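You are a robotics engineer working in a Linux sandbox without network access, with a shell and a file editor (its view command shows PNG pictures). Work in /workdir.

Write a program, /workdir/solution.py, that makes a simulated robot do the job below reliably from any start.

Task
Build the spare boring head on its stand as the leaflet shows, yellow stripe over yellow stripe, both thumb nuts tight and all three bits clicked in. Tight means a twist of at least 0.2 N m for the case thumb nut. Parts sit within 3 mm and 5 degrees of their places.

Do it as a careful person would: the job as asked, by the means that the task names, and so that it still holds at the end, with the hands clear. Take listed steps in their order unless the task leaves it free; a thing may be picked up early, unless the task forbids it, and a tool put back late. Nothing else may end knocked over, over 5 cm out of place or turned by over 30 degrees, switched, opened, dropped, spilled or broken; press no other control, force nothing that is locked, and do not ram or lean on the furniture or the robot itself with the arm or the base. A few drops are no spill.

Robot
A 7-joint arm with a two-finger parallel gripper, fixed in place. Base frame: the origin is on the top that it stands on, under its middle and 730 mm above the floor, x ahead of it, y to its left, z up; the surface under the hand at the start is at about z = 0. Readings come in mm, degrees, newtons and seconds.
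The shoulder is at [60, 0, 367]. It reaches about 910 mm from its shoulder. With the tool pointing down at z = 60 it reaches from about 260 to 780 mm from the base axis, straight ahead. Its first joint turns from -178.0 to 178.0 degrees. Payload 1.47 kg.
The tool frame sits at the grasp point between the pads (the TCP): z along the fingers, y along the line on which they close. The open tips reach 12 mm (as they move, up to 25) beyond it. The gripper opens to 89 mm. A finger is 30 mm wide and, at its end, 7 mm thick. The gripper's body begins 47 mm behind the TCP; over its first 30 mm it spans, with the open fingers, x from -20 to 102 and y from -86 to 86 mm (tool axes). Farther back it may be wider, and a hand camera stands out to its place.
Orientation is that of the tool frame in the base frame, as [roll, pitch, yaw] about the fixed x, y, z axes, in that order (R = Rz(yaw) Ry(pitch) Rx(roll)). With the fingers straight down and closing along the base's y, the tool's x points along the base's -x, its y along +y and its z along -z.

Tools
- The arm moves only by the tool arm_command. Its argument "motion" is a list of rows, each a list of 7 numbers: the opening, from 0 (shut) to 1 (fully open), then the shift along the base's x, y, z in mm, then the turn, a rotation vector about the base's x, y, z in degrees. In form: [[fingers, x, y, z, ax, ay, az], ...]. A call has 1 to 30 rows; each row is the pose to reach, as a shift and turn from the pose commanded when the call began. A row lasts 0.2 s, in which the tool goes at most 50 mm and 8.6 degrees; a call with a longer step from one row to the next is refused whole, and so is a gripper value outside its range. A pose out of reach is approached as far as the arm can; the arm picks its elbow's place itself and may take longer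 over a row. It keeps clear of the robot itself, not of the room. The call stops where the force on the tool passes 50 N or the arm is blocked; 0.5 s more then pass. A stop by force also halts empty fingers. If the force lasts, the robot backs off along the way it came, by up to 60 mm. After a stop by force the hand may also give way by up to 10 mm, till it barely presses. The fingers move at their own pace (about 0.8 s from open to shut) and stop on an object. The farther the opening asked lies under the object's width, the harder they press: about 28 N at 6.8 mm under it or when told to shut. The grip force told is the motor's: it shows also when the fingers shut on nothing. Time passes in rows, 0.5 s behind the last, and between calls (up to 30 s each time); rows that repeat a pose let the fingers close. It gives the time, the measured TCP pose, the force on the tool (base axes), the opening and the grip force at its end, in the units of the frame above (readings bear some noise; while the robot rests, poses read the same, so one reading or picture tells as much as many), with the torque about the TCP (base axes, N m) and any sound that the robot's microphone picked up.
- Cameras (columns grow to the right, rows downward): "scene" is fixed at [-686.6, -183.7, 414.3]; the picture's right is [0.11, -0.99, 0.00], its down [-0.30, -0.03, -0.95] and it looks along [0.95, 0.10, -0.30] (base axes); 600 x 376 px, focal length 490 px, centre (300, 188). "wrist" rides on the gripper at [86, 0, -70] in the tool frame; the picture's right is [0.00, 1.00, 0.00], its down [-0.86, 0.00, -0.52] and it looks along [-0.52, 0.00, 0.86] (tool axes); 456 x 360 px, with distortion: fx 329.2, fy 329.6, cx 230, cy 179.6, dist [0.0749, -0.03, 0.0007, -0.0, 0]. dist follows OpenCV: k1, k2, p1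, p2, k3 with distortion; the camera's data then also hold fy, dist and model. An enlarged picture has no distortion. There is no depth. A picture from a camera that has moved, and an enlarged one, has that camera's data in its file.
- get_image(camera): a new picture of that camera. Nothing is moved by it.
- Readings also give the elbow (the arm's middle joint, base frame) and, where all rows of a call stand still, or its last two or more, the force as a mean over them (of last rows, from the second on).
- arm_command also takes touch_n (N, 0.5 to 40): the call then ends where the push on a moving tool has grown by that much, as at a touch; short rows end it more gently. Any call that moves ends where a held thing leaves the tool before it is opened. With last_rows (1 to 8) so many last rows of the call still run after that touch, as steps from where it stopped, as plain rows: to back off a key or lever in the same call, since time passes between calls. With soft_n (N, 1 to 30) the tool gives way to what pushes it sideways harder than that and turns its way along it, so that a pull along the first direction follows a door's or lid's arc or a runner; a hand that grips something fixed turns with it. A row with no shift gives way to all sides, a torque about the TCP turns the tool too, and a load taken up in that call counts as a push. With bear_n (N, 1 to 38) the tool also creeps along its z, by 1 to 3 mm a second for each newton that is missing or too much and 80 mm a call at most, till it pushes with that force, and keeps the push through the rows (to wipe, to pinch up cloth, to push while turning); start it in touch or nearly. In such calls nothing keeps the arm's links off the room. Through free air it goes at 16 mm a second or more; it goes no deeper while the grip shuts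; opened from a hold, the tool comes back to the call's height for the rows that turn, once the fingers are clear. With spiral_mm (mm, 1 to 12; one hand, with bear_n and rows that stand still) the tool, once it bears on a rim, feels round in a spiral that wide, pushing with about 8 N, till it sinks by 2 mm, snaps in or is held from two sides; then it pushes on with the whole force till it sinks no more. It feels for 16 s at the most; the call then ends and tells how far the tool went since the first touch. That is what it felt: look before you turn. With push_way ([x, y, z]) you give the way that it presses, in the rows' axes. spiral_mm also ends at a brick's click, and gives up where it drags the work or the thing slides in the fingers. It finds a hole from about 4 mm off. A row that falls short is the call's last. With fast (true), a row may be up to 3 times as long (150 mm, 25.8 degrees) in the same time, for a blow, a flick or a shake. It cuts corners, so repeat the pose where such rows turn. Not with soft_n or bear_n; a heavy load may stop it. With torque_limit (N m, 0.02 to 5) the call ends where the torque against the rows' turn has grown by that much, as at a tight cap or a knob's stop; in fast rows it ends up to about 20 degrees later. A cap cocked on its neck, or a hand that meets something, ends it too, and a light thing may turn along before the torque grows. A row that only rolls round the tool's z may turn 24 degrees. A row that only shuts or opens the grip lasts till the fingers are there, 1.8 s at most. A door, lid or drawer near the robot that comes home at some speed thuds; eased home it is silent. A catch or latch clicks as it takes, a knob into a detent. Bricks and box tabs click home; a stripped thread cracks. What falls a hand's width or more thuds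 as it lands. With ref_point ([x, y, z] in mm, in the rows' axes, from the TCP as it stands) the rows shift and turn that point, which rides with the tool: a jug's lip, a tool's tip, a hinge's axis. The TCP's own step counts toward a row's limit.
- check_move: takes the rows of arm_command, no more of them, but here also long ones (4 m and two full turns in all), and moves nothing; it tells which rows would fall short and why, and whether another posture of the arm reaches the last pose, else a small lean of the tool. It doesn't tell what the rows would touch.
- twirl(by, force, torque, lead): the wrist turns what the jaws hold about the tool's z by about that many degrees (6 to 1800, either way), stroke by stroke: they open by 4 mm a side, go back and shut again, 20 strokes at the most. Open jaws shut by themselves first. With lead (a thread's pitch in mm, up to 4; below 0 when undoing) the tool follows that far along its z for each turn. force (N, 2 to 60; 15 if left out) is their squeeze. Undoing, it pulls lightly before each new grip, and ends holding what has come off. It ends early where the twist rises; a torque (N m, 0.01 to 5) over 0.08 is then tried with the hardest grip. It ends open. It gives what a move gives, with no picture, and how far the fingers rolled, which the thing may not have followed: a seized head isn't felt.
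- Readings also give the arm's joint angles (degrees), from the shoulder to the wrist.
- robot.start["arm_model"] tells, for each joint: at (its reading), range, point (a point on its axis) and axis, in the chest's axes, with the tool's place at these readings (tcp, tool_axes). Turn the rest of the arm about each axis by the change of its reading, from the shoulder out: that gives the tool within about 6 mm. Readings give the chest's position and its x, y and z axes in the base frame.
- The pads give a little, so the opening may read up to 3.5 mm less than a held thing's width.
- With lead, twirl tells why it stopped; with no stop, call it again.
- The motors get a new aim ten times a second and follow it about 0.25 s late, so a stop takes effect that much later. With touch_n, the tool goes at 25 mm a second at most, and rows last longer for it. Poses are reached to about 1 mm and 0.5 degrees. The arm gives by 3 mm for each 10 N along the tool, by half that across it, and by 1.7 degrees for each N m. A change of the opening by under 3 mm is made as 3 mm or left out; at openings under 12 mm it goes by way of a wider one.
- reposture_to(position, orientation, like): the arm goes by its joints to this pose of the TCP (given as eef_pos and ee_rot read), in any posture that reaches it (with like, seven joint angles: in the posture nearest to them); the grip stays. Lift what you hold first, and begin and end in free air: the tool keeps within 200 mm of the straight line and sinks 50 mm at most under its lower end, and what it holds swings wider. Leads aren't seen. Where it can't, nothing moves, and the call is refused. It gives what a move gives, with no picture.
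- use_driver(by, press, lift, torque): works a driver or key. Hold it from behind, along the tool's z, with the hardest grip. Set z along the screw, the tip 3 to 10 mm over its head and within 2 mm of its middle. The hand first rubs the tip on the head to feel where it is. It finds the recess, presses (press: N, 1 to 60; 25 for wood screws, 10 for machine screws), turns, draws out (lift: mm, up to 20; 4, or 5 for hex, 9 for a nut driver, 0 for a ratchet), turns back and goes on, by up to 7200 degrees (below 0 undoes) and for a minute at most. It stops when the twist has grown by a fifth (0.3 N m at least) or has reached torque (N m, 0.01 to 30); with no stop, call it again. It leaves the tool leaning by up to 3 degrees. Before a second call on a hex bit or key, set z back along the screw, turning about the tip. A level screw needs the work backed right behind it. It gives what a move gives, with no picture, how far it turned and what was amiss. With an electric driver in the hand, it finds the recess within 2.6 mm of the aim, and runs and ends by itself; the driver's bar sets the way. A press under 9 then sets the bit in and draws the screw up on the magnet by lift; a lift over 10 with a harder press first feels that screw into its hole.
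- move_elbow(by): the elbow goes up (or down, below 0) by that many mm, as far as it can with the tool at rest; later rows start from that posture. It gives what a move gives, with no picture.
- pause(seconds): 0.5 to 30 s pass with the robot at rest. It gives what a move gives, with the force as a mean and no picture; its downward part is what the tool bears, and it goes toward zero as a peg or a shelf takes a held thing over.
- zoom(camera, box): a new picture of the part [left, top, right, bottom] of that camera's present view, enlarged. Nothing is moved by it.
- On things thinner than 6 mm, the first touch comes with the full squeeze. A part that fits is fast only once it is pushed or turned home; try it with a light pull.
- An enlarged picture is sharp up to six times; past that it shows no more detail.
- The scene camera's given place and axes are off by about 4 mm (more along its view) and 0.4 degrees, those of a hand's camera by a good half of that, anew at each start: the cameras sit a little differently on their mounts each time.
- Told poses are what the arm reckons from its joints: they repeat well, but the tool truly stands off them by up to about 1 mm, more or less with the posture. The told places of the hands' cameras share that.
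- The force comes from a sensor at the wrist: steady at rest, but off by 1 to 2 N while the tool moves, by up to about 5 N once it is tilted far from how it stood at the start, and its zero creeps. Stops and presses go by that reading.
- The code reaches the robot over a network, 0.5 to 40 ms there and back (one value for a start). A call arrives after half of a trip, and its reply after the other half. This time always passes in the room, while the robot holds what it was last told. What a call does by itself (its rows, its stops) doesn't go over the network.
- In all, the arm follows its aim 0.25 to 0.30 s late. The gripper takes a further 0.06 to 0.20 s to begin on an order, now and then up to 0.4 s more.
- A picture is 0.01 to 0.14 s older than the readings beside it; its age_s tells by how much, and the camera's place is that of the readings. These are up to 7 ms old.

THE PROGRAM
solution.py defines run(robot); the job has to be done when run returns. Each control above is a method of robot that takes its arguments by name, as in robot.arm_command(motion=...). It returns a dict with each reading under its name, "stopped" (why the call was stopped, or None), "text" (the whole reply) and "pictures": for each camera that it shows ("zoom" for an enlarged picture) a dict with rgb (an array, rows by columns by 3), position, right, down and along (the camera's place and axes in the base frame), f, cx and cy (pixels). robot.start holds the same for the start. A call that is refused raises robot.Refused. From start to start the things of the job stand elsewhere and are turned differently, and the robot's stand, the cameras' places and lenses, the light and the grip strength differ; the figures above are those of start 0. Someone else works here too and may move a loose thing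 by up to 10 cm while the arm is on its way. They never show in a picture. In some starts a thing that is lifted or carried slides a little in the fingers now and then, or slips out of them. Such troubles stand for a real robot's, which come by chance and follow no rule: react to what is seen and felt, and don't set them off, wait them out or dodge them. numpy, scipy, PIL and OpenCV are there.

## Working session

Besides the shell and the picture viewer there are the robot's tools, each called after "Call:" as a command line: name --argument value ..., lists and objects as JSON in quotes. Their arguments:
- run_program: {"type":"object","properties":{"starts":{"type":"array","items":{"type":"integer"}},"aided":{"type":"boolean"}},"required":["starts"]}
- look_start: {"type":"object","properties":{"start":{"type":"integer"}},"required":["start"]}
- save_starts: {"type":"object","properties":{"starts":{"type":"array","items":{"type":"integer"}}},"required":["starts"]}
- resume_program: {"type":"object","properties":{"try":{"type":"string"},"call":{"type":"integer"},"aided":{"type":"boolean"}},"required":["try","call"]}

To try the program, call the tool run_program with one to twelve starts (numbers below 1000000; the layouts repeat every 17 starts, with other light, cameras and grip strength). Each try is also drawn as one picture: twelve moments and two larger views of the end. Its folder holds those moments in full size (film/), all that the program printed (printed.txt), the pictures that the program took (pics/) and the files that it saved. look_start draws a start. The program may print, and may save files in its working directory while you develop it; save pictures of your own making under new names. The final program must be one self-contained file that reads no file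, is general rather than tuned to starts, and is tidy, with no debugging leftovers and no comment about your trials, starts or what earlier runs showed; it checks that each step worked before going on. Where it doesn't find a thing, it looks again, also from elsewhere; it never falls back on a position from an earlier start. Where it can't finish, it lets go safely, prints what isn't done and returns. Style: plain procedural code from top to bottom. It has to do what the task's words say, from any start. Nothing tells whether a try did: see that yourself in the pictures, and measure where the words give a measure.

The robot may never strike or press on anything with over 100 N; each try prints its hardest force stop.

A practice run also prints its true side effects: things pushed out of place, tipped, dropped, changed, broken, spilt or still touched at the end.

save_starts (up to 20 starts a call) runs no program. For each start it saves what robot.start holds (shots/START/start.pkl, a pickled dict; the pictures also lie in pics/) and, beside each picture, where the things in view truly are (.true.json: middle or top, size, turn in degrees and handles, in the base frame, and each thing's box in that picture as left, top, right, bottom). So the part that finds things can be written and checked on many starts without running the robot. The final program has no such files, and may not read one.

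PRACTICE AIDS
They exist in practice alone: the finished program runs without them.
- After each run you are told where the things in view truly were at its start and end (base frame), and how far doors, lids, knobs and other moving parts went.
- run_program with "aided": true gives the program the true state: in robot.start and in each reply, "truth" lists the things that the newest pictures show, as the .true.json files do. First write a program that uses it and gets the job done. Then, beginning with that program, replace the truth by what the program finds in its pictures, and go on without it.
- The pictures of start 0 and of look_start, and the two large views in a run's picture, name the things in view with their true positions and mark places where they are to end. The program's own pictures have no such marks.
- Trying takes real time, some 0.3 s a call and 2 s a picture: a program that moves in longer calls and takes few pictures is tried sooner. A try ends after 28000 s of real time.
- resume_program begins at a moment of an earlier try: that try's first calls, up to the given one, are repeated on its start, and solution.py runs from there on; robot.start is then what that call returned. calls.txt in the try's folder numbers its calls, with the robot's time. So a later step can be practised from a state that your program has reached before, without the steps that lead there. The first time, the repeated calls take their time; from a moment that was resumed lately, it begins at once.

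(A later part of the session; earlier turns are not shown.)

```bash
cd /workdir && cat src/k_run.py src/j_hand.py
```

```text
# ---------------------------------------------------------------- the whole job

def begin(robot):
    W.clear()
    W.update({"robot": robot, "now": robot.start, "heard": "", "free force": np.zeros(3), "shut": False, "held": None,
              "full width": robot.start["grip_width"], "mount error": np.zeros(6), "things": [], "walls": [],
              "balked": []})
    W["aim"] = measured_pose()
    learn_arm(robot.start)


def learn_room():
    """Finds the stand, the leaflet and the walls. Tells whether the hand may now move about."""
    azimuth = np.clip(bearing_of(measured_pose()[0] - COLUMN), -50, 50)
    views = []
    for _ in range(3):
        views += look_round(azimuth)
        W["stand"] = find_stand(views) if views else None
        leaflet = W["stand"] and find_leaflet(views)
        if leaflet:
            W["things"] = [W["stand"], leaflet]
            find_walls(views)
            find_slabs(views)
            return True
        azimuth -= np.copysign(20, azimuth)
    return False


def find_slabs(views):
    for kind in ("spindle holder", "bit holder", "case"):
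        known = [item for item in W["things"] if item["kind"] == kind]
        slab = None if known and "seat" in known[0] else find_slab(kind, views)
        if slab:
            forget(*known)
            W["things"].append(slab)


def calibrate():
    """Looks at the stand from right above it, at two heights and with the hand turned four ways. That gives the
    camera's place on the hand, and the stand's place as the arm reckons it there."""
    stand, views = W["stand"], []
    azimuth = bearing_of(stand["pos"] - COLUMN)
    for height, rolls in ((270.0, (-135, -45, 45, 135)), (165.0, (135, 45, -45, -135))):
        views += [wide_view() for roll in rolls 
                  if travel(at(stand, 0, 0, height), pointing_down(azimuth + roll), at(stand, 0, 0, 100))]
    if len(views) > 2:
        stand.update(settle(stand, views, True))
    return len(views) > 2 and stand["match"] > 0.5


def learn_bench():
    cells = bench_cells()
    views = survey(cells)
    W["things"][1] = find_leaflet(views) or W["things"][1]
    find_walls(views)
    find_slabs(views)
    take_stock(views, bench_cells())


def next_plan(seat):
    """The best next move of a loose part of the seat's kind. Failing that, a part that is in the way is moved off;
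    failing that too, the fingers may brush past things."""
    parts = sorted(loose(seat["kind"]), key=lambda item: (item.get("troubles", 0), -round(item["rot"][2, 2], 1)))
    for least in (1.2, 0.0, -1.5):
        for item in parts:
            plan = plan_next_move(item, seat, least)
            if plan:
                return plan
        near = [other for other in loose_parts() if 0 < np.linalg.norm(middle(other) - middle(parts[0])) < 70]
        for other in sorted(near, key=lambda other: np.linalg.norm(middle(other) - middle(parts[0]))):
            standing = other["rot"][2, 2] > 0.99 and other["kind"] != "drill"
            plan = plan_move(other, bench_goals(other, 0.0 if standing else SHAPES[other["kind"]]["lies"]), LEANS, least)
            if plan:
                return plan
    return None


def finish(seat, goal):
    """Brings the part that the hand holds over its seat home and makes sure of it. Tells whether it is done."""
    kind, done = seat["kind"], True
    if kind != "nut" and not work_down(goal):
        return False
    W["things"].append(seat)
    if kind == "nut":
        done = screw_down(seat)
    elif kind in ("drill", "cup bit"):
        done = click_in(seat)
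    else:
        relax()
        let_go(HOLDS[kind][0] + 5.5)
    height = height_in_seat(seat) if kind in ("nut", "drill", "cup bit") else drive_home(seat)
    if done and height is not None and height < 2.4:
        return True
    if kind == "nut" and height is not None and height < 8.0:
        seat["stuck"] = True
        return False
    forget(seat)
    if height is not None:
        W["things"].append(dict(thing(kind, seat["pos"] + height * UP, seat["rot"]), sure=True, sunk=True, troubles=-9))
    return False


def fill(seat):
    """Fetches a part for a seat and fits it. Tells whether that worked."""
    kind = seat["kind"]
    if kind == "nut":
        allow_for_turning(seat)
    for _ in range(12):
        plan = "stuck" not in seat and (loose(kind) or look_for(kind)) and next_plan(seat)
        if not plan:
            return False
        if not take(plan):
            continue
        W["heard"] = ""
        if carry(plan):
            if "seat" not in plan["goal"]:
                set_down(plan)
            elif finish(seat, plan["goal"]):
                return True
        if W["held"]:
            look_for(plan["item"]["kind"], put_aside())
    return False


# The leaflet's steps: the part, its places on the stand, the height of its lower end when it is home and when it
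# first meets its seat, and how far above that end the fingertips have to stay.
STEPS = [("pin", DOWELS, 44.0, BLOCK_TOP, 13.0), ("bush", BORES, 47.0, BLOCK_TOP, 10.0),
         ("drive spindle", BORES[:1], 42.0, 65.0, 0.0), ("side spindle", BORES[1:], 51.0, 65.0, 0.0),
         ("bearing", BORES, 76.0, 110.0, 0.0), ("case", [(0.0, 0.0)], BLOCK_TOP, STUD_TOP, 0.0),
         ("nut", STUDS, CASE_TOP, STUD_TOP, 0.0), ("drill", BORES[1:], 91.0, 110.0, 21.0),
         ("cup bit", BORES[:1], 91.0, 110.0, 21.0)]


def all_seats():
    return [dict(thing(kind, at(W["stand"], x, y, z), W["stand"]["rot"]), seat=True, travel=mouth - z, drop=0.0, tips=tips)
            for kind, places, z, mouth, tips in STEPS for x, y in places]


def withdraw():
    if W["held"]:
        put_aside()
    p, rot = measured_pose()
    if p[2] < 260.0:
        travel(np.r_[p[:2], 280.0], pointing_down(bearing_of(rot[:, 0]))) or back_off(60.0)


def run(robot):
    begin(robot)
    if not (learn_room() and calibrate()):
        print("Not done: the stand and its leaflet were not found, so nothing was built.")
        return
    learn_bench()
    seats = all_seats()
    while seats and fill(seats[0]):
        seats.pop(0)
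    withdraw()
    print("Not done: " + ", ".join(seat["kind"] for seat in seats) if seats else "The boring head is built.")


# ---------------------------------------------------------------- taking, carrying and setting down

def loose(kind):
    return [item for item in W["things"] if item["kind"] == kind and "seat" not in item]


def solids_near(item):
    return [solid for solid in obstacles(item)[:-1] if gap_to(solid, middle(item)) < 110]


def look_for(kind, spot=None):
    """Looks for one more thing of a kind: at a spot, then round it, then all over the bench."""
    known = len(loose(kind))
    if spot is not None and kind in SHAPES:
        inspect(spot)
    for centre, radius in [(spot, 150.0)] * (spot is not None) + [(COLUMN, 880.0)] * 2:
        if len(loose(kind)) > known:
            break
        views = survey(bench_cells(centre, radius), 3.0)
        if views:
            find_slabs(views)
            take_stock(views, bench_cells(centre, radius))
    return len(loose(kind)) > known


def look_again(item):
    """A loose thing as the hand sees it from where it hovers, or None if it is no longer there."""
    item = dict(item, behind=[solid for solid in solids_near(item) if solid["half"].max() > 6 and not item.get("sunk")])
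    if item["kind"] == "case":
        seen = settle(item, [wide_view()])
        return seen if seen["match"] > 0.55 else None
    views = [close_view(middle(item), SHAPES[item["kind"]]["length"] / 2 + 22.0)]
    seen = max((refit(guess, views) for guess in (item, search(item, views, 12.0))), key=lambda guess: guess["match"])
    return seen if seen["match"] * colour_match(seen, views) > 0.45 * SHAPES[item["kind"]].get("whole", 1.0) else None


def holding(kind):
    return abs(W["now"]["grip_width"] - HOLDS[kind][0] + 0.7) < 3.0


def in_hand():
    """The held thing in the base frame."""
    p, rot = measured_pose()
    return thing(W["held"]["kind"], p + rot @ W["held"]["pos"], rot @ W["held"]["rot"])


def note_hold(item):
    """Notes how a thing lies in the tool's frame, squared up between the pads."""
    p, rot = measured_pose()
    held = thing(item["kind"], (item["pos"] - p) @ rot, rot.T @ item["rot"])
    centre = middle(held)
    across = held["rot"][:, 1] * np.sign(held["rot"][1, 1]) if item["kind"] == "case" else unit(
        np.cross(held["rot"][:, 2], np.cross([0.0, 1.0, 0.0], held["rot"][:, 2])))
    square = turn_onto(across, [0.0, 1.0, 0.0])
    W["held"] = thing(item["kind"], centre * [1, 0, 1] + square @ (held["pos"] - centre), square @ held["rot"])


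def back_off(distance):
    return shift(-distance * W["aim"][1][:, 2], pace=18.0)


def let_go(opening):
    set_fingers(opening)
    W["held"] = None
    back_off(45.0)


def close_on(item, grip, spin):
    """Comes down round a thing from where the hand hovers and shuts the fingers. Tells whether they hold it."""
    p, rot = (part[0] for part in tool_poses(item, grip, [spin]))
    way, opening = rot[:, 2], W["now"]["grip_width"]
    move(p - way * ((p - measured_pose()[0]) @ way), rot)
    tare()
    if move(p - 3.0 * way, pace=5.0, touch_n=6.0):
        move(p, pace=1.0, touch_n=3.0, rest=2)
    if (p - measured_pose()[0]) @ way < 2.5:
        set_fingers(0.0)
        if holding(item["kind"]):
            note_hold(item)
            return True
    let_go(opening)
    return False


def lift_out():
    """Lifts the held thing. Where the robot's plate overhangs it, it is drawn out from under that first."""
    p, rot = W["aim"]
    steps = np.array([length * heading(angle) for length in range(0, 121, 15) for angle in range(0, 360, 15)])
    rots, balls = np.tile(rot, (len(steps), 1, 1)), np.vstack([hand_balls(W["now"]["grip_width"], True), held_balls()])
    clear = np.all([tool_gap(p + steps + height * UP, rots, held_balls(), [ROBOT_PLATE]) > 3 for height in (40, 60, 80)], axis=0)
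    room = np.min([tool_gap(p + share * steps + 22.0 * UP, rots, balls, obstacles()[:-1], 8.0) for share in (0.5, 1.0)], axis=0)
    step = steps[0 if clear[0] else np.argmax(1000 * clear + 10 * room - np.linalg.norm(steps, axis=1))]
    shift(22.0 * UP, pace=7.0, rest=0) and (clear[0] or shift(step, pace=10.0, touch_n=8.0)) and shift(28.0 * UP, pace=14.0)


def take(plan):
    """Takes a loose thing and lifts it. Where it is not as expected, it is looked for and nothing is taken."""
    item, grip = plan["item"], plan["grip"]
    p, rot = (part[0] for part in tool_poses(item, grip, [plan["take"]]))
    set_fingers(plan["opening"])
    if not travel(p - HOVER * rot[:, 2], rot, p):
        item["troubles"] = item.get("troubles", 0) + 1
        return False
    seen, spot = look_again(item), middle(item)
    if seen:
        item.update(pos=seen["pos"], rot=seen["rot"])
        if np.linalg.norm(middle(item) - spot) > 3.5:
            return False
    forget(item)
    if seen and close_on(item, grip, plan["take"]):
        lift_out()
        if holding(item["kind"]):
            return True
        W["held"] = None
    look_for(item["kind"], spot)
    return False


def check_hold():
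    """Looks at how the held thing lies between the pads now, since it may have slid. Tells whether it was made out."""
    part, rot = in_hand(), measured_pose()[1]
    length = SHAPES[part["kind"]]["length"] if part["kind"] in SHAPES else 150.0
    views = [close_view(middle(part), length / 2 + 14.0)]
    basis = np.column_stack([unit(np.cross(rot[:, 1], UP)), rot[:, 1], UP])
    slack = (0.3, 0.1, 1.5, 0.1, 1.0, 0.0) if part["kind"] in SHAPES else (1.5, 0.5, 1.5, 0.5, 1.0, 0.5)
    seen = fit(part, views, slack, 1.2, basis)
    if seen["match"] < 0.62:
        tips = [turn(angle * rot[:, 1]) for angle in (0, 4, -4, 8, -8, 13, -13, 19, -19)]
        pinch = measured_pose()[0] + fingertip(HOLDS[part["kind"]][0] + 0.0) * rot[:, 2] - 3.0 * rot[:, 2]
        slid = sorted((dict(part, pos=pinch + tip @ (part["pos"] - pinch) - drop * UP, rot=tip @ part["rot"])
                       for tip in tips for drop in np.arange(-2.0, 12.0, 0.8)), key=lambda guess: -match(guess, views))
        other = max((fit(guess, views, slack, 1.2, basis) for guess in slid[:4]), key=lambda guess: guess["match"])
        seen = other if other["match"] > seen["match"] + 0.08 else seen
    moved = np.linalg.norm(middle(seen) - middle(part)) > 1.2 or angle_between(seen["rot"][:, 2], part["rot"][:, 2]) > 2.0
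    if seen["match"] > 0.45 and moved:
        note_hold(seen)
    return seen["match"] > 0.3


def pose_for(goal, rot, height):
    """The pose near these tool axes at which the held thing stands a height above a goal."""
    held = W["held"]
    if held["kind"] == "case":
        rot = goal["rot"] @ held["rot"].T
    else:
        rot = turn_onto(rot @ held["rot"][:, 2], goal["rot"][:, 2]) @ rot
    return goal["pos"] + height * UP - rot @ held["pos"], rot


def height_above(goal):
    return in_hand()["pos"][2] - goal["pos"][2]


def carry(plan):
    """Brings the held thing to just above its goal. Tells whether it is there."""
    goal = plan["goal"]
    rot = tool_poses(goal, plan["grip"], [plan["put"]])[1][0]
    for _ in range(3):
        if holding(goal["kind"]) and travel(*pose_for(goal, rot, goal["travel"] + 30.0), pose_for(goal, rot, 0.0)[0]):
            break
    else:
        return False
    if not (holding(goal["kind"]) and check_hold()):
        return False
    move(*pose_for(goal, rot, goal["travel"] + 22.0))
    tare()
    move(*pose_for(goal, rot, goal["travel"] + 3.0), pace=4.0, touch_n=5.0)
    return holding(goal["kind"])


def set_down(plan):
    """Lowers the held thing onto the bench and leaves it there."""
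    goal = plan["goal"]
    shift(-(height_above(goal) + 1.5) * UP, pace=0.8, touch_n=2.0, rest=2)
    shift(0.3 * max(felt()[2] - 1.0 - 5.0 * (goal["kind"] == "case"), 0.0) * UP)
    let_go(HOLDS[goal["kind"]][0] + 8.0)
    item = thing(goal["kind"], goal["pos"], goal["rot"])
    if goal["kind"] in SHAPES:
        axis = goal["rot"][:, 2]
        item = resting(goal["kind"], angle_between(axis, UP), bearing_of(axis), middle(goal) * [1, 1, 0])
    W["things"].append(dict(item, sure=True))


def put_aside():
    """Gets rid of the held thing: on a free part of the bench if it is still in the fingers. Tells where it is."""
    part = in_hand()
    if holding(part["kind"]):
        shift(40.0 * UP, pace=10.0)
        p, rot = measured_pose()
        for spot in free_spots(None):
            if travel(spot + 110.0 * UP, about_z(bearing_of(spot - COLUMN) - bearing_of(p - COLUMN)) @ rot):
                break
        for _ in range(6):
            if not shift(-55.0 * UP, pace=2.0, touch_n=2.5):
                break
        part = in_hand()
        let_go(HOLDS[part["kind"]][0] + 12.0)
    W["held"] = None
    return np.r_[middle(part)[:2], 12.0]
```

```bash
cd /workdir && cat src/g_grasp.py src/h_survey.py
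```

```text
# ---------------------------------------------------------------- choosing how to hold a thing
# A grip is (lean, height, side, depth): the fingers lean by that much against the thing's axis and take it at a
# height on it, which then lies side mm off the pads' middle and depth mm behind their tips.
# HOLDS gives each thing's width, the stretch of that width, and the heights and depths of its straight grips.

HOLDS = {"pin": (8.0, (1.5, 26.5), [(23, 6)]),
         "bush": (19.0, (9.0, 17.6), [(15.5, 4.5)]),
         "drive spindle": (15.0, (34.0, 67.0), [(57, 10), (62, 6)]),
         "side spindle": (15.0, (25.0, 58.0), [(48, 10), (53, 6)]),
         "bearing": (21.0, (0.5, 11.5), [(8.0, 4.5)]),
         "case": (48.0, (22.0, 40.0), [(32, 12)]),
         "nut": (26.0, (5.0, 18.0), [(12, 6), (15, 4.5)]),
         "drill": (10.0, (12.0, 32.0), [(30, 5)]),
         "cup bit": (35.0, (45.0, 54.0), [(49.5, 6)])}
SPINS = np.arange(0.0, 360.0, 7.5)
LEANS = [0, 180] + [sign * lean for lean in range(10, 176, 5) for sign in (1, -1)]
HOVER = 70.0


def tool_poses(item, grip, spins):
    """Where the tool stands when it holds a thing with a grip, for each spin about the thing's axis. The case can only
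    be taken at 0 or 180 degrees; what a spin differs from these is a roll about its length."""
    lean, height, side, depth = grip
    rolls = wrap(2 * np.asarray(spins)) / 2 * (item["kind"] == "case")
    rot = item["rot"] @ turn(np.outer(rolls, [1, 0, 0])) @ turn(np.outer(spins - rolls, UP)) @ pointing_down(0.0, lean)
    return along(item, height) - rot @ [side, 0.0, fingertip(HOLDS[item["kind"]][0]) - depth], rot


@functools.lru_cache(maxsize=None)
def grips_for(kind, lean):
    """The grips of a kind of thing at a lean, and what each costs: the less of it the pads cover, the more."""
    width, (low, high), straight = HOLDS[kind]
    if lean == 0:
        rows = [(rank + abs(side) / 5, 0, height, side, depth) for rank, (height, depth) in enumerate(straight)
                for side in (0, 4, -4, 8, -8, 11.5, -11.5)]
        return np.array(rows, float)[:, 1:], np.array(rows)[:, 0]
    side, depth = (part.ravel() for part in np.meshgrid(np.arange(-26.0, 26.1, 1.0), np.arange(-10.0, 12.1, 0.75)))
    cosine, sine, _ = heading(lean)
    line = np.linspace(low - high, high - low, 60) / 2
    x, back = side[:, None] + line * sine, depth[:, None] + line * cosine
    inside = np.clip(np.minimum(15 - np.abs(x), back) / 3.0, 0, 1)
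    covered = inside.mean(axis=1) * (high - low)
    keep = (covered > 2.2) & (inside.max(axis=1) > 0.6)
    if "spindle" in kind:
        gear = np.array([(across, (low - high) / 2 - down) for across in np.linspace(-12.6, 12.6, 7) for down in (0, 11)])
        gear = gear @ [[cosine, -sine], [sine, cosine]]
        keep &= np.maximum(np.abs(side[:, None] + gear[:, 0]) - 15, -depth[:, None] - gear[:, 1]).min(axis=1) > 2.0
    grips = np.c_[np.full(len(side), lean), np.full(len(side), (low + high) / 2), side, depth]
    return grips[keep], (2.5 + abs(lean) / 14 + 16 / np.maximum(covered, 0.1) + np.abs(side) / 12)[keep]


def spins_of(item):
    if item["kind"] == "case":
        return np.add.outer([0.0, 180.0], [0.0] if "travel" in item else np.arange(-18.0, 19.0, 6.0)).ravel()
    return np.array(item.get("spins", SPINS))


def upright_enough(rot):
    return (rot[:, 2, 2] < -0.42) & (np.abs(rot[:, 2, 1]) < 0.55)


def tip_heights(item, grips):
    """How high above the thing's lowest point the fingertips can stay with each of these grips of one lean."""
    rot = tool_poses(item, grips[0], spins_of(item))[1]
    x, y, z = rot[upright_enough(rot), 2].T
    tips = np.outer(grips[:, 3], z) - np.outer(grips[:, 2], x) - 15 * np.abs(x) - (HOLDS[item["kind"]][0] / 2 + 10) * np.abs(y)
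    heights, radii = SHAPES[item["kind"]]["outside"].T if item["kind"] in SHAPES else (0.0, 0.0)
    axis = item["rot"][:, 2]
    lowest = np.min(heights * axis[2] - radii * np.hypot(*axis[:2]))
    return tips.max(axis=1, initial=-np.inf) + grips[:, 1] * axis[2] - lowest


def rate_poses(p, rot, widths, solids, ways, least):
    """What each pose of the tool costs; infinite where the hand or the arm has no room, there or at the end of one
    of the ways (steps in the base frame) that lead off from it. A top that the fingers come down on may be nearer
    to them than a side."""
    costs = np.full(len(p), np.inf)
    rows = np.flatnonzero(upright_enough(rot))
    ways = [np.broadcast_to(way, p.shape) for way in ways]
    if len(rows):
        room = tool_gap(p[rows], rot[rows], hand_balls(max(widths)), solids, 15.0)
        rows, room = rows[room > 0], room[room > 0]
    fingers, gaps = np.vstack([finger_points(width) for width in widths]), np.full(len(rows), 8.0)
    for step in [0 * p] + [length * unit(way) for way in ways for length in (6.0, 16.0, 35.0)]:
        if len(rows):
            gaps = np.minimum(gaps, tool_gap((p + step)[rows] + 1.5 * UP, rot[rows], fingers, solids[:-1], 8.0))
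            keep = (gaps > least) & ((p[rows, 2:] + rot[rows, 2] @ fingers[:, :3].T).min(axis=1) > 0.3)
            rows, room, gaps = rows[keep], room[keep], gaps[keep]
    if len(rows):
        q, good = postures(p[rows], rot[rows], solids)
        room = np.minimum(room, arm_gap(q, solids, 15.0))
        for way in ways:
            beyond, fine = inverse(p[rows] + way[rows], rot[rows], q, None)
            good &= fine & (body_gap(beyond, solids, max(widths)) > 0)
        strain = np.maximum(np.abs(q[:, 6]) - 120, 0) / 40 + np.abs(q[:, 4]) / 90 + np.abs(q[:, 6]) / 400
        tight = 9 / (gaps + 1.2 - least) + 6 / (np.maximum(room, 0) + 2)
        costs[rows] = np.where(good & (room > 0), tight + strain + 15 * np.abs(rot[rows, 2, 1]), np.inf)
    return costs


def rate_taking(item, grip, solids, least):
    """The least cost of taking a thing with a grip, with the spin and the opening for it."""
    spins, width = spins_of(item), HOLDS[item["kind"]][0]
    p, rot = tool_poses(item, grip, spins)
    for spare in (10.0, 5.0):
        costs = rate_poses(p, rot, [width, width + spare], solids, [-HOVER * rot[:, :, 2], 50 * UP], least)
        if np.isfinite(costs.min()):
            break
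    return costs.min() + 2 * (spare < 10), spins[costs.argmin()], width + spare


def rate_placing(goal, grip, solids):
    """The least cost of setting a thing at a goal with a grip, with the spin for it."""
    spins, width = spins_of(goal), HOLDS[goal["kind"]][0]
    p, rot = tool_poses(goal, grip, spins)
    costs = rate_poses(p, rot, [width, width + 5.0], solids, [-45 * rot[:, :, 2], (goal["travel"] + 30) * UP], 1.2)
    return costs.min(), spins[costs.argmin()]


def choices(item, goals, leans):
    """Promising grips with their goals, cheapest first. A goal's "drop" is how far above it the thing may be let go."""
    found = []
    for lean in leans:
        grips, costs = grips_for(item["kind"], lean)
        if not len(grips):
            continue
        free = (tip_heights(item, grips) > 0.6) | item.get("sunk", False)
        for goal in goals:
            drops = np.maximum(goal.get("tips", 0.8) - tip_heights(goal, grips), 0)
            total = np.where(free & (drops <= goal["drop"]), costs + 5 * drops / max(goal["drop"], 1), np.inf)
            total[(grips[:, 2] != 0) & ("spins" in goal)] = np.inf
            for _ in range(14):
                k = total.argmin()
                if np.isfinite(total[k]):
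                    found.append((total[k], grips[k], dict(goal, pos=goal["pos"] + drops[k] * UP)))
                total[np.linalg.norm((grips - grips[k]) * [0, 1, 1, 0.6], axis=1) < 3.0] = np.inf
    return sorted(found, key=lambda choice: choice[0])


def plan_move(item, goals, leans, least):
    """The best way to take a thing and set it at one of the goals, or None."""
    solids, best, takings = obstacles(item), None, {}
    for cost, grip, goal in choices(item, goals, leans):
        if best and cost + 3.2 > best["cost"]:
            break
        if grip.tobytes() not in takings:
            takings[grip.tobytes()] = rate_taking(item, grip, solids, least)
        taking, take, opening = takings[grip.tobytes()]
        if cost + taking + 1.5 < (best["cost"] if best else np.inf):
            placing, put = rate_placing(goal, grip, solids)
            if cost + taking + placing < (best["cost"] if best else np.inf):
                best = dict(cost=cost + taking + placing, item=item, grip=grip, take=take, opening=opening, goal=goal, put=put)
    return best


def free_spots(item, count=3):
    """Places on the bench with much room round them, in easy reach."""
    spots = np.array([COLUMN + r * heading(a) for r in range(300, 600, 35) for a in range(-100, 101, 5)])
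    solids = obstacles(item)[:-1]
    room = np.min([gap_to(solid, spots + height * UP) for solid in solids for height in (10, 120)], axis=0)
    merit = np.minimum(room, 150) - 0.15 * np.abs(np.linalg.norm(spots - COLUMN, axis=1) - 430)
    merit -= 0.02 * np.linalg.norm(spots - W["stand"]["pos"], axis=1) + 1000 * ~on_bench(spots, 90.0)
    chosen = []
    for _ in range(count):
        chosen.append(spots[merit.argmax()])
        merit[np.linalg.norm(spots - chosen[-1], axis=1) < 80] -= 1000
    return chosen


def bench_goals(item, tilt):
    """Poses on free parts of the bench in which a thing could be set down with its axis at a tilt."""
    kind, spots = item["kind"], free_spots(item)
    if kind == "case":
        return [dict(thing(kind, spot, about_z(bearing_of(spot - COLUMN))), travel=0.0, drop=0.0) for spot in spots]
    drop = 12.0 if tilt % 180 else 5.0 if kind in ("bush", "nut", "bearing") else 0.0
    return [dict(resting(kind, tilt, bearing_of(spot - COLUMN) + yaw, spot), travel=0.0, drop=drop)
            for yaw in ((180, 135, -135, 90, -90) if tilt % 180 else (0,)) for spot in spots]


def plan_forward(item, seat, least):
    """Into its seat if that can be done, be it only a little way; else upright onto the bench for a better grip."""
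    kind = item["kind"]
    plan = plan_move(item, [seat], [0] if kind in ("bearing", "nut", "bush") else LEANS, least)
    if not plan and kind == "pin":
        started = dict(seat, pos=seat["pos"] + (seat["travel"] - 4.5) * UP, travel=4.5, tips=-2.0)
        plan = plan_move(item, [started], LEANS, least)
    if not plan and kind not in ("drill", "cup bit"):
        plan = plan_move(item, bench_goals(item, 0.0), LEANS, least)
    return plan


def plan_next_move(item, seat, least):
    """Forward if that can be done; else onto its side where it can go on from, or upside down into the open."""
    plan = plan_forward(item, seat, least)
    if not plan and item["kind"] in SHAPES:
        goals = (goal for goal in bench_goals(item, SHAPES[item["kind"]]["lies"]) if plan_forward(goal, seat, 1.2))
        plan = plan_move(item, list(itertools.islice(goals, 3)), LEANS, least)
    if not plan and item["rot"][2, 2] < -0.99:
        plan = plan_move(item, bench_goals(item, 180.0), LEANS, least)
    return plan


# ---------------------------------------------------------------- looking over the bench

def look_round(azimuth):
    """Turns the hand once round, high up and close to the column, and gives what it saw."""
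    radius = 240 if arm_gap(tucked(azimuth, 240, 0)[None], ROBOT_BODY)[0] > 10 else 290
    rolls = np.linspace(-168, 168, 9) * (1 if joints()[6] < 0 else -1)
    return [wide_view() for roll in rolls if swing(tucked(azimuth, radius, roll))]


def bench_cells(centre=COLUMN, radius=880.0):
    """Points all over the bench, within a radius of a centre, where a part could lie."""
    cells = level_grid(radius, 22.0) + [centre[0], centre[1], 14.0]
    cells = cells[on_bench(cells, 5.0) & (np.linalg.norm((cells - centre)[:, :2], axis=1) < radius)]
    for item in W["things"]:
        if item["kind"] in SLABS:
            for solid in solids_of(item)[:3]:
                cells[gap_to(solid, cells) < 0, 2] = solid["centre"][2] + solid["half"][2] + 10
    return cells


def viewpoints(cells, wanted):
    """Poses of the tool from which each cell is seen a wanted number of times, from different sides."""
    grid = [(a, r, roll, tilt) for a in range(-165, 166, 15) for r in (250, 340, 430, 520, 610)
            for roll in (0, 60, -60, 115, -115, 160, -160) for tilt in (0, 22)]
    p = np.array([COLUMN + r * heading(a) + 325 * UP for a, r, _, _ in grid])
    rot = np.array([pointing_down(a + roll, tilt) for a, _, roll, tilt in grid])
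    near = np.linalg.norm(p[:, None, :2] - cells[::5, :2], axis=-1).min(axis=1) < 330
    p, rot = p[near], rot[near]
    q, good = inverse(p, rot, first_guess(p, rot, 0))
    solids = obstacles()
    good[good] = body_gap(q[good], solids, W["full width"]) > 25
    p, rot = p[good], rot[good]
    rays = cells - (p + rot @ LENS_PLACE)[:, None]
    local = rays @ rot @ LENS_AXES.T
    x, y = (local[..., k] / np.maximum(local[..., 2], 1.0) for k in (0, 1))
    seen = (np.abs(x) < 0.61) & (np.abs(y) < 0.47) & ((y < 0.12) | (np.abs(x) < 0.33))
    blocking = [solid for solid in solids if solid["half"].max() > 20 and solid is not BENCH_TOP]
    for k in range(len(p)):
        seen[k, seen[k]] = ~hidden_by(blocking, cells[seen[k]], p[k] + rot[k] @ LENS_PLACE)
    worth = seen * np.clip((720 - np.linalg.norm(rays, axis=-1)) / 220, 0, 1)
    rays, need, chosen = unit(rays), np.full(len(cells), float(wanted)), []
    while len(chosen) < 16:
        gains = np.minimum(worth, need) @ need
        best = gains.argmax()
        if gains[best] < 5:
            break
        chosen.append(best)
        need = np.maximum(need - worth[best], 0)
        worth[seen[best] & (np.sum(rays * rays[best], axis=-1) > np.cos(np.radians(14)))] = 0
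    chosen.sort(key=lambda k: bearing_of(p[k] - COLUMN), reverse=bool(joints()[0] > 0))
    return [(p[k], rot[k]) for k in chosen]


def survey(cells, wanted=2.5):
    set_fingers(W["full width"])
    return [wide_view() for p, rot in viewpoints(cells, wanted) if travel(p, rot)]


def close_looks(spot, radius):
    """Two enlarged views of a spot, from close by and from different sides."""
    rot = np.array([pointing_down(yaw, tilt) for tilt in (0, 22, -15) for yaw in range(0, 360, 15)] * 2)
    distance, rays = np.repeat([230.0, 330.0], len(rot) // 2), rot @ LENS_AXES[2]
    eyes = spot - distance[:, None] * rays
    p = eyes - rot @ LENS_PLACE
    q, good = postures(p, rot, obstacles())
    good[good] = body_gap(q[good], obstacles(), W["full width"]) > 20
    others = [solid for solid in obstacles()[:-1] if 14 < gap_to(solid, spot) < 250]
    around = spot + level_grid(10.0, 10.0)
    costs = np.array([6 * hidden_by(others, around, eye).mean() if fine else np.inf for eye, fine in zip(eyes, good)])
    costs += distance / 70 + np.abs(q[:, 4]) / 60
    views = []
    set_fingers(W["full width"])
    for _ in range(5):
        best = np.argmin(costs + np.abs(q - joints()).max(axis=1) / 150)
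        if len(views) == 2 or np.isinf(costs[best]):
            break
        if travel(p[best], rot[best]):
            views.append(close_view(spot, radius))
            costs += np.maximum(45 - angle_between(rays, rays[best]), 0) / 7
        costs[best] = np.inf
    return views
```

```bash
cd /workdir && cat src/i_parts.py src/j_seat.py
```

```text
# ---------------------------------------------------------------- finding the parts

COLOURS = {"bronze": lambda bright, red, yellow: (red > 0.29) & (red < 0.52) & (yellow > 0.4),
           "brass": lambda bright, red, yellow: (red > 0.08) & (red < 0.3) & (yellow > 0.55),
           "orange": lambda bright, red, yellow: (red > 0.46) & (yellow > 0.2),
           "red": lambda bright, red, yellow: (red > 0.17) & (yellow < 0.2),
           "black": lambda bright, red, yellow: (bright < -0.65) & (np.abs(red) < 0.2),
           "cream": lambda bright, red, yellow: (bright > -0.55) & (np.abs(red) < 0.15) & (yellow < 0.25),
           "steel": lambda bright, red, yellow: (np.abs(red) < 0.12) & (np.abs(yellow) < 0.2)}


def colour_match(item, views):
    """How well the views show a part's colour where it should be, from 0 to 1."""
    shape = SHAPES[item["kind"]]
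    colour, low, high, radius = shape["paint"]
    spots = np.vstack([ring(radius, height, 24)[0] for height in (low, high)]
                      + [ring(np.interp(height, *shape["outside"].T), height, 24)[0]
                         for height in np.linspace(low + 1, high - 1, 4) if high > low])
    right = []
    for view in views:
        eye = camera_of(view)[0]
        points = item["pos"] + spots[unhidden(shape, spots, (eye - item["pos"]) @ item["rot"])] @ item["rot"].T
        if len(points):
            nearby = np.array([[0, 0], [1, 1], [1, -1], [-1, 1], [-1, -1]]) * 0.7 / pixel_size(view, points[0])
            bright, red, yellow = tints(sample(view["rgb"], project(view, points) + nearby[:, None]))
            around = project(view, middle(item) + np.vstack([ring(r, 0.0, 20)[0] for r in (20, 26, 32)]))
            bright -= np.median(tints(sample(view["rgb"], np.clip(around, 0, np.array(view["open"].shape[::-1]) - 1)))[0])
            seen = shows(view, points) & ~hidden_by(item.get("behind", []), points, eye)
            right += list(COLOURS[colour](bright, red, yellow).any(axis=0)[seen])
    return min(np.mean(right) / (0.3 if colour == "red" else 0.6), 1.0) if len(right) > 8 else 0.75


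def large_solids():
    return ROBOT_BODY + [solid for item in W["things"] if item["kind"] not in SHAPES for solid in solids_of(item)[:3]]


def busy_spots(views, cells):
    """The cells round which the views show corners, each with its best views and the solids that may hide it."""
    solids, sizes, amounts = large_solids(), [], []
    for view in (coarser(view, cells.mean(axis=0)) for view in views):
        seen = shows(view, cells) & ~hidden_by(solids, cells + 6 * UP, view["place"])
        sizes.append(np.where(seen, np.linalg.norm(cells - view["place"], axis=1) / view["f"], np.inf))
        ways = np.array([cv2.blur(np.clip(way / 20 - 1, 0, 1, dtype=np.float32), (41, 41)) for way in edge_maps(view)])
        corners = np.minimum(ways[:4], ways[4:]).max(axis=0)
        amounts.append(sample(corners, project(view, cells)) - np.percentile(corners, 35))
    spots = []
    for cell, size, amount in zip(cells, np.transpose(sizes), np.transpose(amounts)):
        best = [k for k in np.argsort(size)[:4] if np.isfinite(size[k])]
        if len(best) >= min(len(views), 2) and np.median(amount[best]) > 0.045:
            spots.append((cell, [views[k] for k in best], [solid for solid in solids if gap_to(solid, cell) < 100]))
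    return spots


def tops_under(spot, margin):
    """The heights of the tops on which a part within margin of a spot could rest, with what they belong to."""
    tops = [(0.0, "bench")]
    for item in W["things"]:
        for solid in solids_of(item)[:3:2] if item["kind"] in SLABS else []:
            gap = gap_to(dict(solid, half=solid["half"] * [1, 1, 100]), spot)
            if gap < margin:
                tops = (tops if gap > -margin else []) + [(solid["centre"][2] + solid["half"][2], item["kind"])]
    return tops


def guesses(kind, spot, tilts, yaw_step):
    """All the ways in which a part could rest at a spot with these tilts, and how odd each would be."""
    shape = SHAPES[kind]
    for top, owner in tops_under(spot, 12.0):
        for tilt in tilts:
            odd = 0.06 * (top > 0) + 0.02 * (tilt > 0) + 0.04 * (tilt not in shape["rests"])
            for yaw in [0] if tilt % 180 == 0 else np.arange(0, 180 if (kind, tilt) == ("pin", 90) else 360, yaw_step):
                yield dict(resting(kind, tilt, yaw, np.r_[spot[:2], top]), odd=odd, sunk=False)
        if 0 in tilts and owner in shape.get("sunk", {}):
            yield dict(resting(kind, 0, 0, np.r_[spot[:2], shape["sunk"][owner]]), odd=0.0, sunk=True)


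def refit(item, views, reach=2.0):
    """Fits a resting part: an upright one can only slide, any other can also turn and tip."""
    if abs(item["rot"][2, 2]) > 0.999:
        return fit(item, views, (4, 4, 0.3, 0, 0, 0), reach)
    return fit(item, views, (4, 4, 1.5, 4, 4, 10), reach)


def overlap(item, other):
    """How deep the axis of a part lies in another thing."""
    spine = np.array([along(item, share * SHAPES[item["kind"]]["length"]) for share in np.linspace(0.1, 0.9, 9)])
    return -min(gap_to(solid, spine).min() for solid in solids_of(other))


def candidates_for(kind, spots, tilts):
    """The likeliest places of a kind of part, each fitted and with its match."""
    rough = [(search(dict(guess, behind=solids), views[:3], 12.0), views) for spot, views, solids in spots
             for guess in guesses(kind, spot, tilts, 15 if len(spots) > 12 else 8)]
    rough = sorted(rough, key=lambda pair: pair[0]["odd"] - pair[0]["match"])[:120]
    found = []
    for score, item, views in sorted(((item["match"] * colour_match(item, views), item, views) for item, views in rough),
                                     key=lambda triple: triple[1]["odd"] - triple[0]):
        near = [np.linalg.norm(middle(item) - middle(other)) < 12 for other in found]
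        if score > 0.18 and sum(near) < 4 and len(found) < 8 + 4 * missing(kind):
            item = refit(item, views)
            score = (item["match"] + 1.3 * search(item, views, 1.5)["match"]) / 2 / SHAPES[kind].get("whole", 1.0)
            found.append(dict(item, match=score * colour_match(item, views) - item["odd"]))
    return found


def missing(kind):
    return SHAPES[kind]["count"] - sum(item["kind"] == kind for item in W["things"])


def find_parts(views, cells, limits):
    """Adds to the known things those missing parts that the views show in the cells. It tries them upright, then
    lying, then leaning; limits are the matches that it is content with after each of these."""
    spots, candidates = busy_spots(views, cells) if views and len(cells) else [], []
    for stage, enough in zip(("upright", "lying", "leaning"), limits):
        for kind, shape in SHAPES.items():
            tilts = [tilt for tilt in shape["rests"] if (tilt % 180 == 0) == (stage == "upright")]
            if missing(kind):
                candidates += candidates_for(kind, spots, [22.0, 45.0, 66.0] if stage == "leaning" else tilts)
        for item in sorted(candidates, key=lambda item: (0.25 - item["match"]) * len(sketch(item["kind"], 45)[0]) ** 0.3):
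            others = [other for other in W["things"] if other["kind"] in SHAPES or not item["sunk"]]
            if item["match"] > enough and missing(item["kind"]) and all(overlap(item, other) < -2.0 for other in others):
                W["things"].append(item)
                spots = [spot for spot in spots if np.linalg.norm((spot[0] - middle(item))[:2]) > 16]


def loose_parts():
    return [item for item in W["things"] if item["kind"] in SHAPES and "seat" not in item]


def forget(*items):
    W["things"] = [other for other in W["things"] if not any(other is item for item in items)]


def inspect(spot):
    """Looks closely at a spot for whatever part is missing. Tells whether it saw the spot."""
    views = close_looks(spot, 55.0)
    known = list(W["things"])
    find_parts(views, bench_cells(spot, 33.0), (0.7, 0.7, 0.42))
    for item in W["things"][len(known):]:
        item["sure"] = True
    return bool(views)


def take_stock(views, cells):
    """Finds the missing parts in these views and takes a close look at each find that is not plain."""
    for _ in range(6):
        find_parts(views, cells, (0.5, 0.42, 0.36))
        unsure = [item for item in loose_parts() if not item.get("sure") and (item["odd"] > 0 or item["match"] < 0.56)]
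        for item in unsure:
            forget(item)
            if not inspect(middle(item)):
                W["things"].append(dict(item, sure=True))
            cells = cells[np.linalg.norm((cells - middle(item))[:, :2], axis=1) > 24]
        if not unsure:
            break


# ---------------------------------------------------------------- getting a part home in its seat

def sideways():
    return felt() * [1.0, 1.0, 0.0]


def snapped():
    return "snap" in W["heard"]


def push(force, depth):
    """Pushes straight down with a growing force, at most depth further or until a bit snaps in. It gives way to side
    loads, and makes up for the arm's creeping outward under load."""
    floor, allowed = measured_pose()[0][2] - depth, felt()[2]
    for _ in range(36):
        if snapped() or felt()[2] > force - 1.5 or measured_pose()[0][2] < floor:
            break
        wanted = min(force, max(felt()[2], 0.0) + 7.0)
        if not shift(0.33 * (felt()[2] - wanted) * UP + 0.16 * (allowed - wanted) * outward() + 0.16 * sideways(), rest=2):
            break
        allowed = wanted


def wobble(force, lean, pivot):
    """Bears down while the tool's axis goes round a point on a narrow cone."""
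    phase, on = np.arange(1, 31) * np.pi / 3, np.r_[np.ones(28), 0.0, 0.0]
    rows = np.zeros((30, 7))
    rows[:, 0], rows[:, 1:4] = opening_of(None), 0.16 * ((felt()[2] - force) * outward() + sideways())
    rows[:, 4], rows[:, 5] = lean * on * np.cos(phase), lean * on * np.sin(phase)
    command(rows, bear_n=force, push_way=[0.0, 0.0, -1.0], ref_point=(pivot - measured_pose()[0]).tolist())
    W["aim"] = measured_pose()


def feel_for_hole():
    rows = [[opening_of(None), 0.0, 0.0, 0.0, 0.0, 0.0, 0.0]] * 3
    command(rows, bear_n=9.0, spiral_mm=4.0, push_way=[0.0, 0.0, -1.0])
    W["aim"] = measured_pose()


def work_down(goal):
    """Lowers the held part into or onto its seat as far as the grip can push it. Tells whether it got past the rim."""
    kind, rim, idle = goal["kind"], goal["travel"] - 2.0, 0
    while idle < 3 and holding(kind) and height_above(goal) > 0.8 and not snapped():
        start = height_above(goal)
        shift(-min(start + 1.5, 56.0) * UP, pace=2.0, touch_n=4.0, rest=2)
        caught = height_above(goal)
        if caught < 0.8 or not holding(kind):
            break
        push(9.0 if caught > rim else 15.0, min(caught, 3.0))
        if height_above(goal) > rim:
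            feel_for_hole()
        elif height_above(goal) > max(0.8, caught - 2.5) and not snapped():
            wobble(14.0, 0.4 if kind == "case" else 1.5, middle(in_hand()))
            idle += 3 if kind == "bearing" else 1
        relax()
        idle += start - height_above(goal) < 1.0
    return holding(kind) and height_above(goal) < rim


def height_in_seat(seat):
    """How far above its place a part stands in its seat; None if it isn't there. Where a look from the hand's present
    place leaves a doubt, it looks from two more."""
    kind, highest = seat["kind"], seat["travel"] + 3.0
    item = dict(thing(kind, seat["pos"], seat["rot"]), behind=solids_near(seat) if kind in SHAPES else [])
    spot = middle(item) + highest / 3 * UP
    radius = (SHAPES[kind]["length"] if kind in SHAPES else 170.0) / 2 + highest / 3 + 12.0
    for look, enough in ((lambda: [close_view(spot, radius)], 0.55), (lambda: close_looks(spot, radius), 0.38)):
        views = look()
        guesses = sorted((dict(item, pos=item["pos"] + height * UP) for height in np.arange(-1.0, highest, 0.7)),
                         key=lambda guess: -match(guess, views))
        seen = max((fit(guess, views, (0.02, 0.02, 2.0, 0, 0, 0), 1.0) for guess in guesses[:3]), key=lambda guess: guess["match"])
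        colour = colour_match(seen, views) if kind in ("bush", "bearing", "nut", "drill") else 1.0
        if seen["match"] * colour > enough * (0.8 if kind in ("case", "cup bit") else 1.0):
            return seen["pos"][2] - seat["pos"][2]
    return None


def press(seat, height, force):
    """Presses on a part's top with the fingertips: shut, or astride what stands out of it."""
    kind = seat["kind"]
    width = {"bearing": 15.6, "cup bit": 12.0, "case": 26.0}.get(kind, 0.0)
    top = along(seat, {"case": 40.0, "cup bit": 54.0}.get(kind) or SHAPES[kind]["length"])
    home = top + fingertip(width) * UP
    others = obstacles(*[item for item in W["things"][1:] if np.linalg.norm((item["pos"] - seat["pos"])[:2]) < 4])
    yaws = bearing_of(seat["rot"][:, 0]) + (np.array([0.0, 180.0]) if kind == "case" else SPINS)
    rot = np.array([pointing_down(yaw) for yaw in yaws])
    costs = rate_poses(np.tile(home + 0.5 * UP, (len(rot), 1)), rot, [width], others, [(height + 45.0) * UP], 0.3)
    rot = rot[np.argmin(costs + np.abs(wrap(yaws - bearing_of(measured_pose()[1][:, 0]))) / 90)]
    set_fingers(width)
    if np.isinf(costs.min()) or not travel(home + (max(height, 22.0 * (kind == "bearing")) + 30.0) * UP, rot, home + 0.5 * UP):
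        return
    tare()
    if move(home + (height + 4.0) * UP, rot, pace=3.0, touch_n=4.0):
        shift(-(height + 6.0) * UP, pace=1.5, touch_n=3.0, rest=2)
    push(force, height + 4.0)
    for _ in range(3):
        if measured_pose()[0][2] - home[2] < 2.0 or kind not in ("bearing", "case"):
            break
        wobble(24.0, 3.5 if kind == "bearing" else 1.0, measured_pose()[0] - (fingertip(width) + 6.0) * UP)
        push(force, height + 4.0)
    relax()
    shift((home[2] + 50.0 - measured_pose()[0][2]) * UP, pace=18.0)


def drive_home(seat):
    """Checks how deep a part sits and presses it on until it is home. Gives its last height, None if it is gone."""
    height = height_in_seat(seat)
    for force, enough in ((34.0, 1.0), (45.0, 1.3), (45.0, 1.8)):
        if height is not None and height > enough:
            press(seat, height, force)
            height = height_in_seat(seat)
    return height


def click_in(seat):
    """Pushes the held bit down until it snaps in, if need be with the fingertips on its top. Tells whether it did."""
    push(24.0, height_above(seat) + 3.0)
    relax()
    let_go(HOLDS[seat["kind"]][0] + 6.0)
    for _ in range(2):
        height = None if snapped() else height_in_seat(seat)
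        if height is not None:
            press(seat, height, 47.0)
    return snapped()


# ---------------------------------------------------------------- the thumb nuts

PITCH = 1.25


def allow_for_turning(seat):
    """Notes in a nut's seat the spin from which the hand can turn farthest clockwise, and how far that is."""
    rolls = np.arange(-156.0, 157.0, 12.0)
    spins = bearing_of(seat["pos"] - COLUMN) - rolls - bearing_of(seat["rot"][:, 0])
    p, rot = tool_poses(seat, grips_for("nut", 0)[0][0], spins)
    free = np.isfinite(rate_poses(p, rot, [26.0, 35.0], obstacles(seat), [50 * UP], 1.2))
    runs = [(count, -abs(rolls[k] + 6 * count), k) for k in range(len(rolls)) for count in range(1, 15)
            if k + count < len(rolls) and free[k:k + count + 1].all()]
    count, _, first = max(runs, default=(2, 0, len(rolls) // 2))
    seat.update(spins=[spins[first]], span=12.0 * count)


def stroke(angle, pace=24.0, **options):
    """Turns the held nut clockwise and follows it down its thread. Tells whether the twist ended that."""
    count = int(np.ceil(abs(angle) / pace))
    shares = np.minimum(np.arange(1, count + 2) / count, 1.0)
    rows = np.zeros((len(shares), 7))
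    rows[:, 3], rows[:, 6] = -shares * angle * PITCH / 360.0, -shares * angle
    reply = command(rows, **options)
    W["aim"] = measured_pose()
    return "torque grew" in reply["text"]


def fresh_hold(p, rot):
    """Opens the fingers round a nut, rolls the hand back to a pose and shuts them again."""
    set_fingers(34.0)
    start, start_rot = W["aim"]
    angle = (bearing_of(rot[:, 0]) - bearing_of(start_rot[:, 0]) + 90.0) % 360.0 - 90.0
    shares = np.linspace(0, 1, int(abs(angle) / 23.0) + 2)[1:]
    command([[opening_of(None), 0.0, 0.0, 0.0, 0.0, 0.0, share * angle] for share in shares])
    W["aim"] = measured_pose()
    move(p, rot, rest=0)
    tare()
    set_fingers(0.0)


def screw_down(seat):
    """Runs the held nut down its stud and tightens it. Tells whether it bore 0.32 N m twice over."""
    p, rot = (part[0] for part in tool_poses(seat, grips_for("nut", 0)[0][0], seat["spins"]))
    shift(-(height_above(seat) - 3.0) * UP, pace=1.0, touch_n=2.5, rest=2)
    stroke(seat["span"], 12.0, bear_n=4.0)
    relax()
    stops = 0
    for _ in range(int(4600 / seat["span"])):
        fresh_hold(p, rot)
        if not holding("nut"):
            break
        p = p + 0.12 * sideways()
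        ended = stroke(min(seat["span"], 48.0), 4.0, torque_limit=0.32) if stops else stroke(seat["span"], torque_limit=0.15)
        stops = stops + 1 if ended else 0
        if stops == 3:
            break
    let_go(34.0)
    return stops == 3
```

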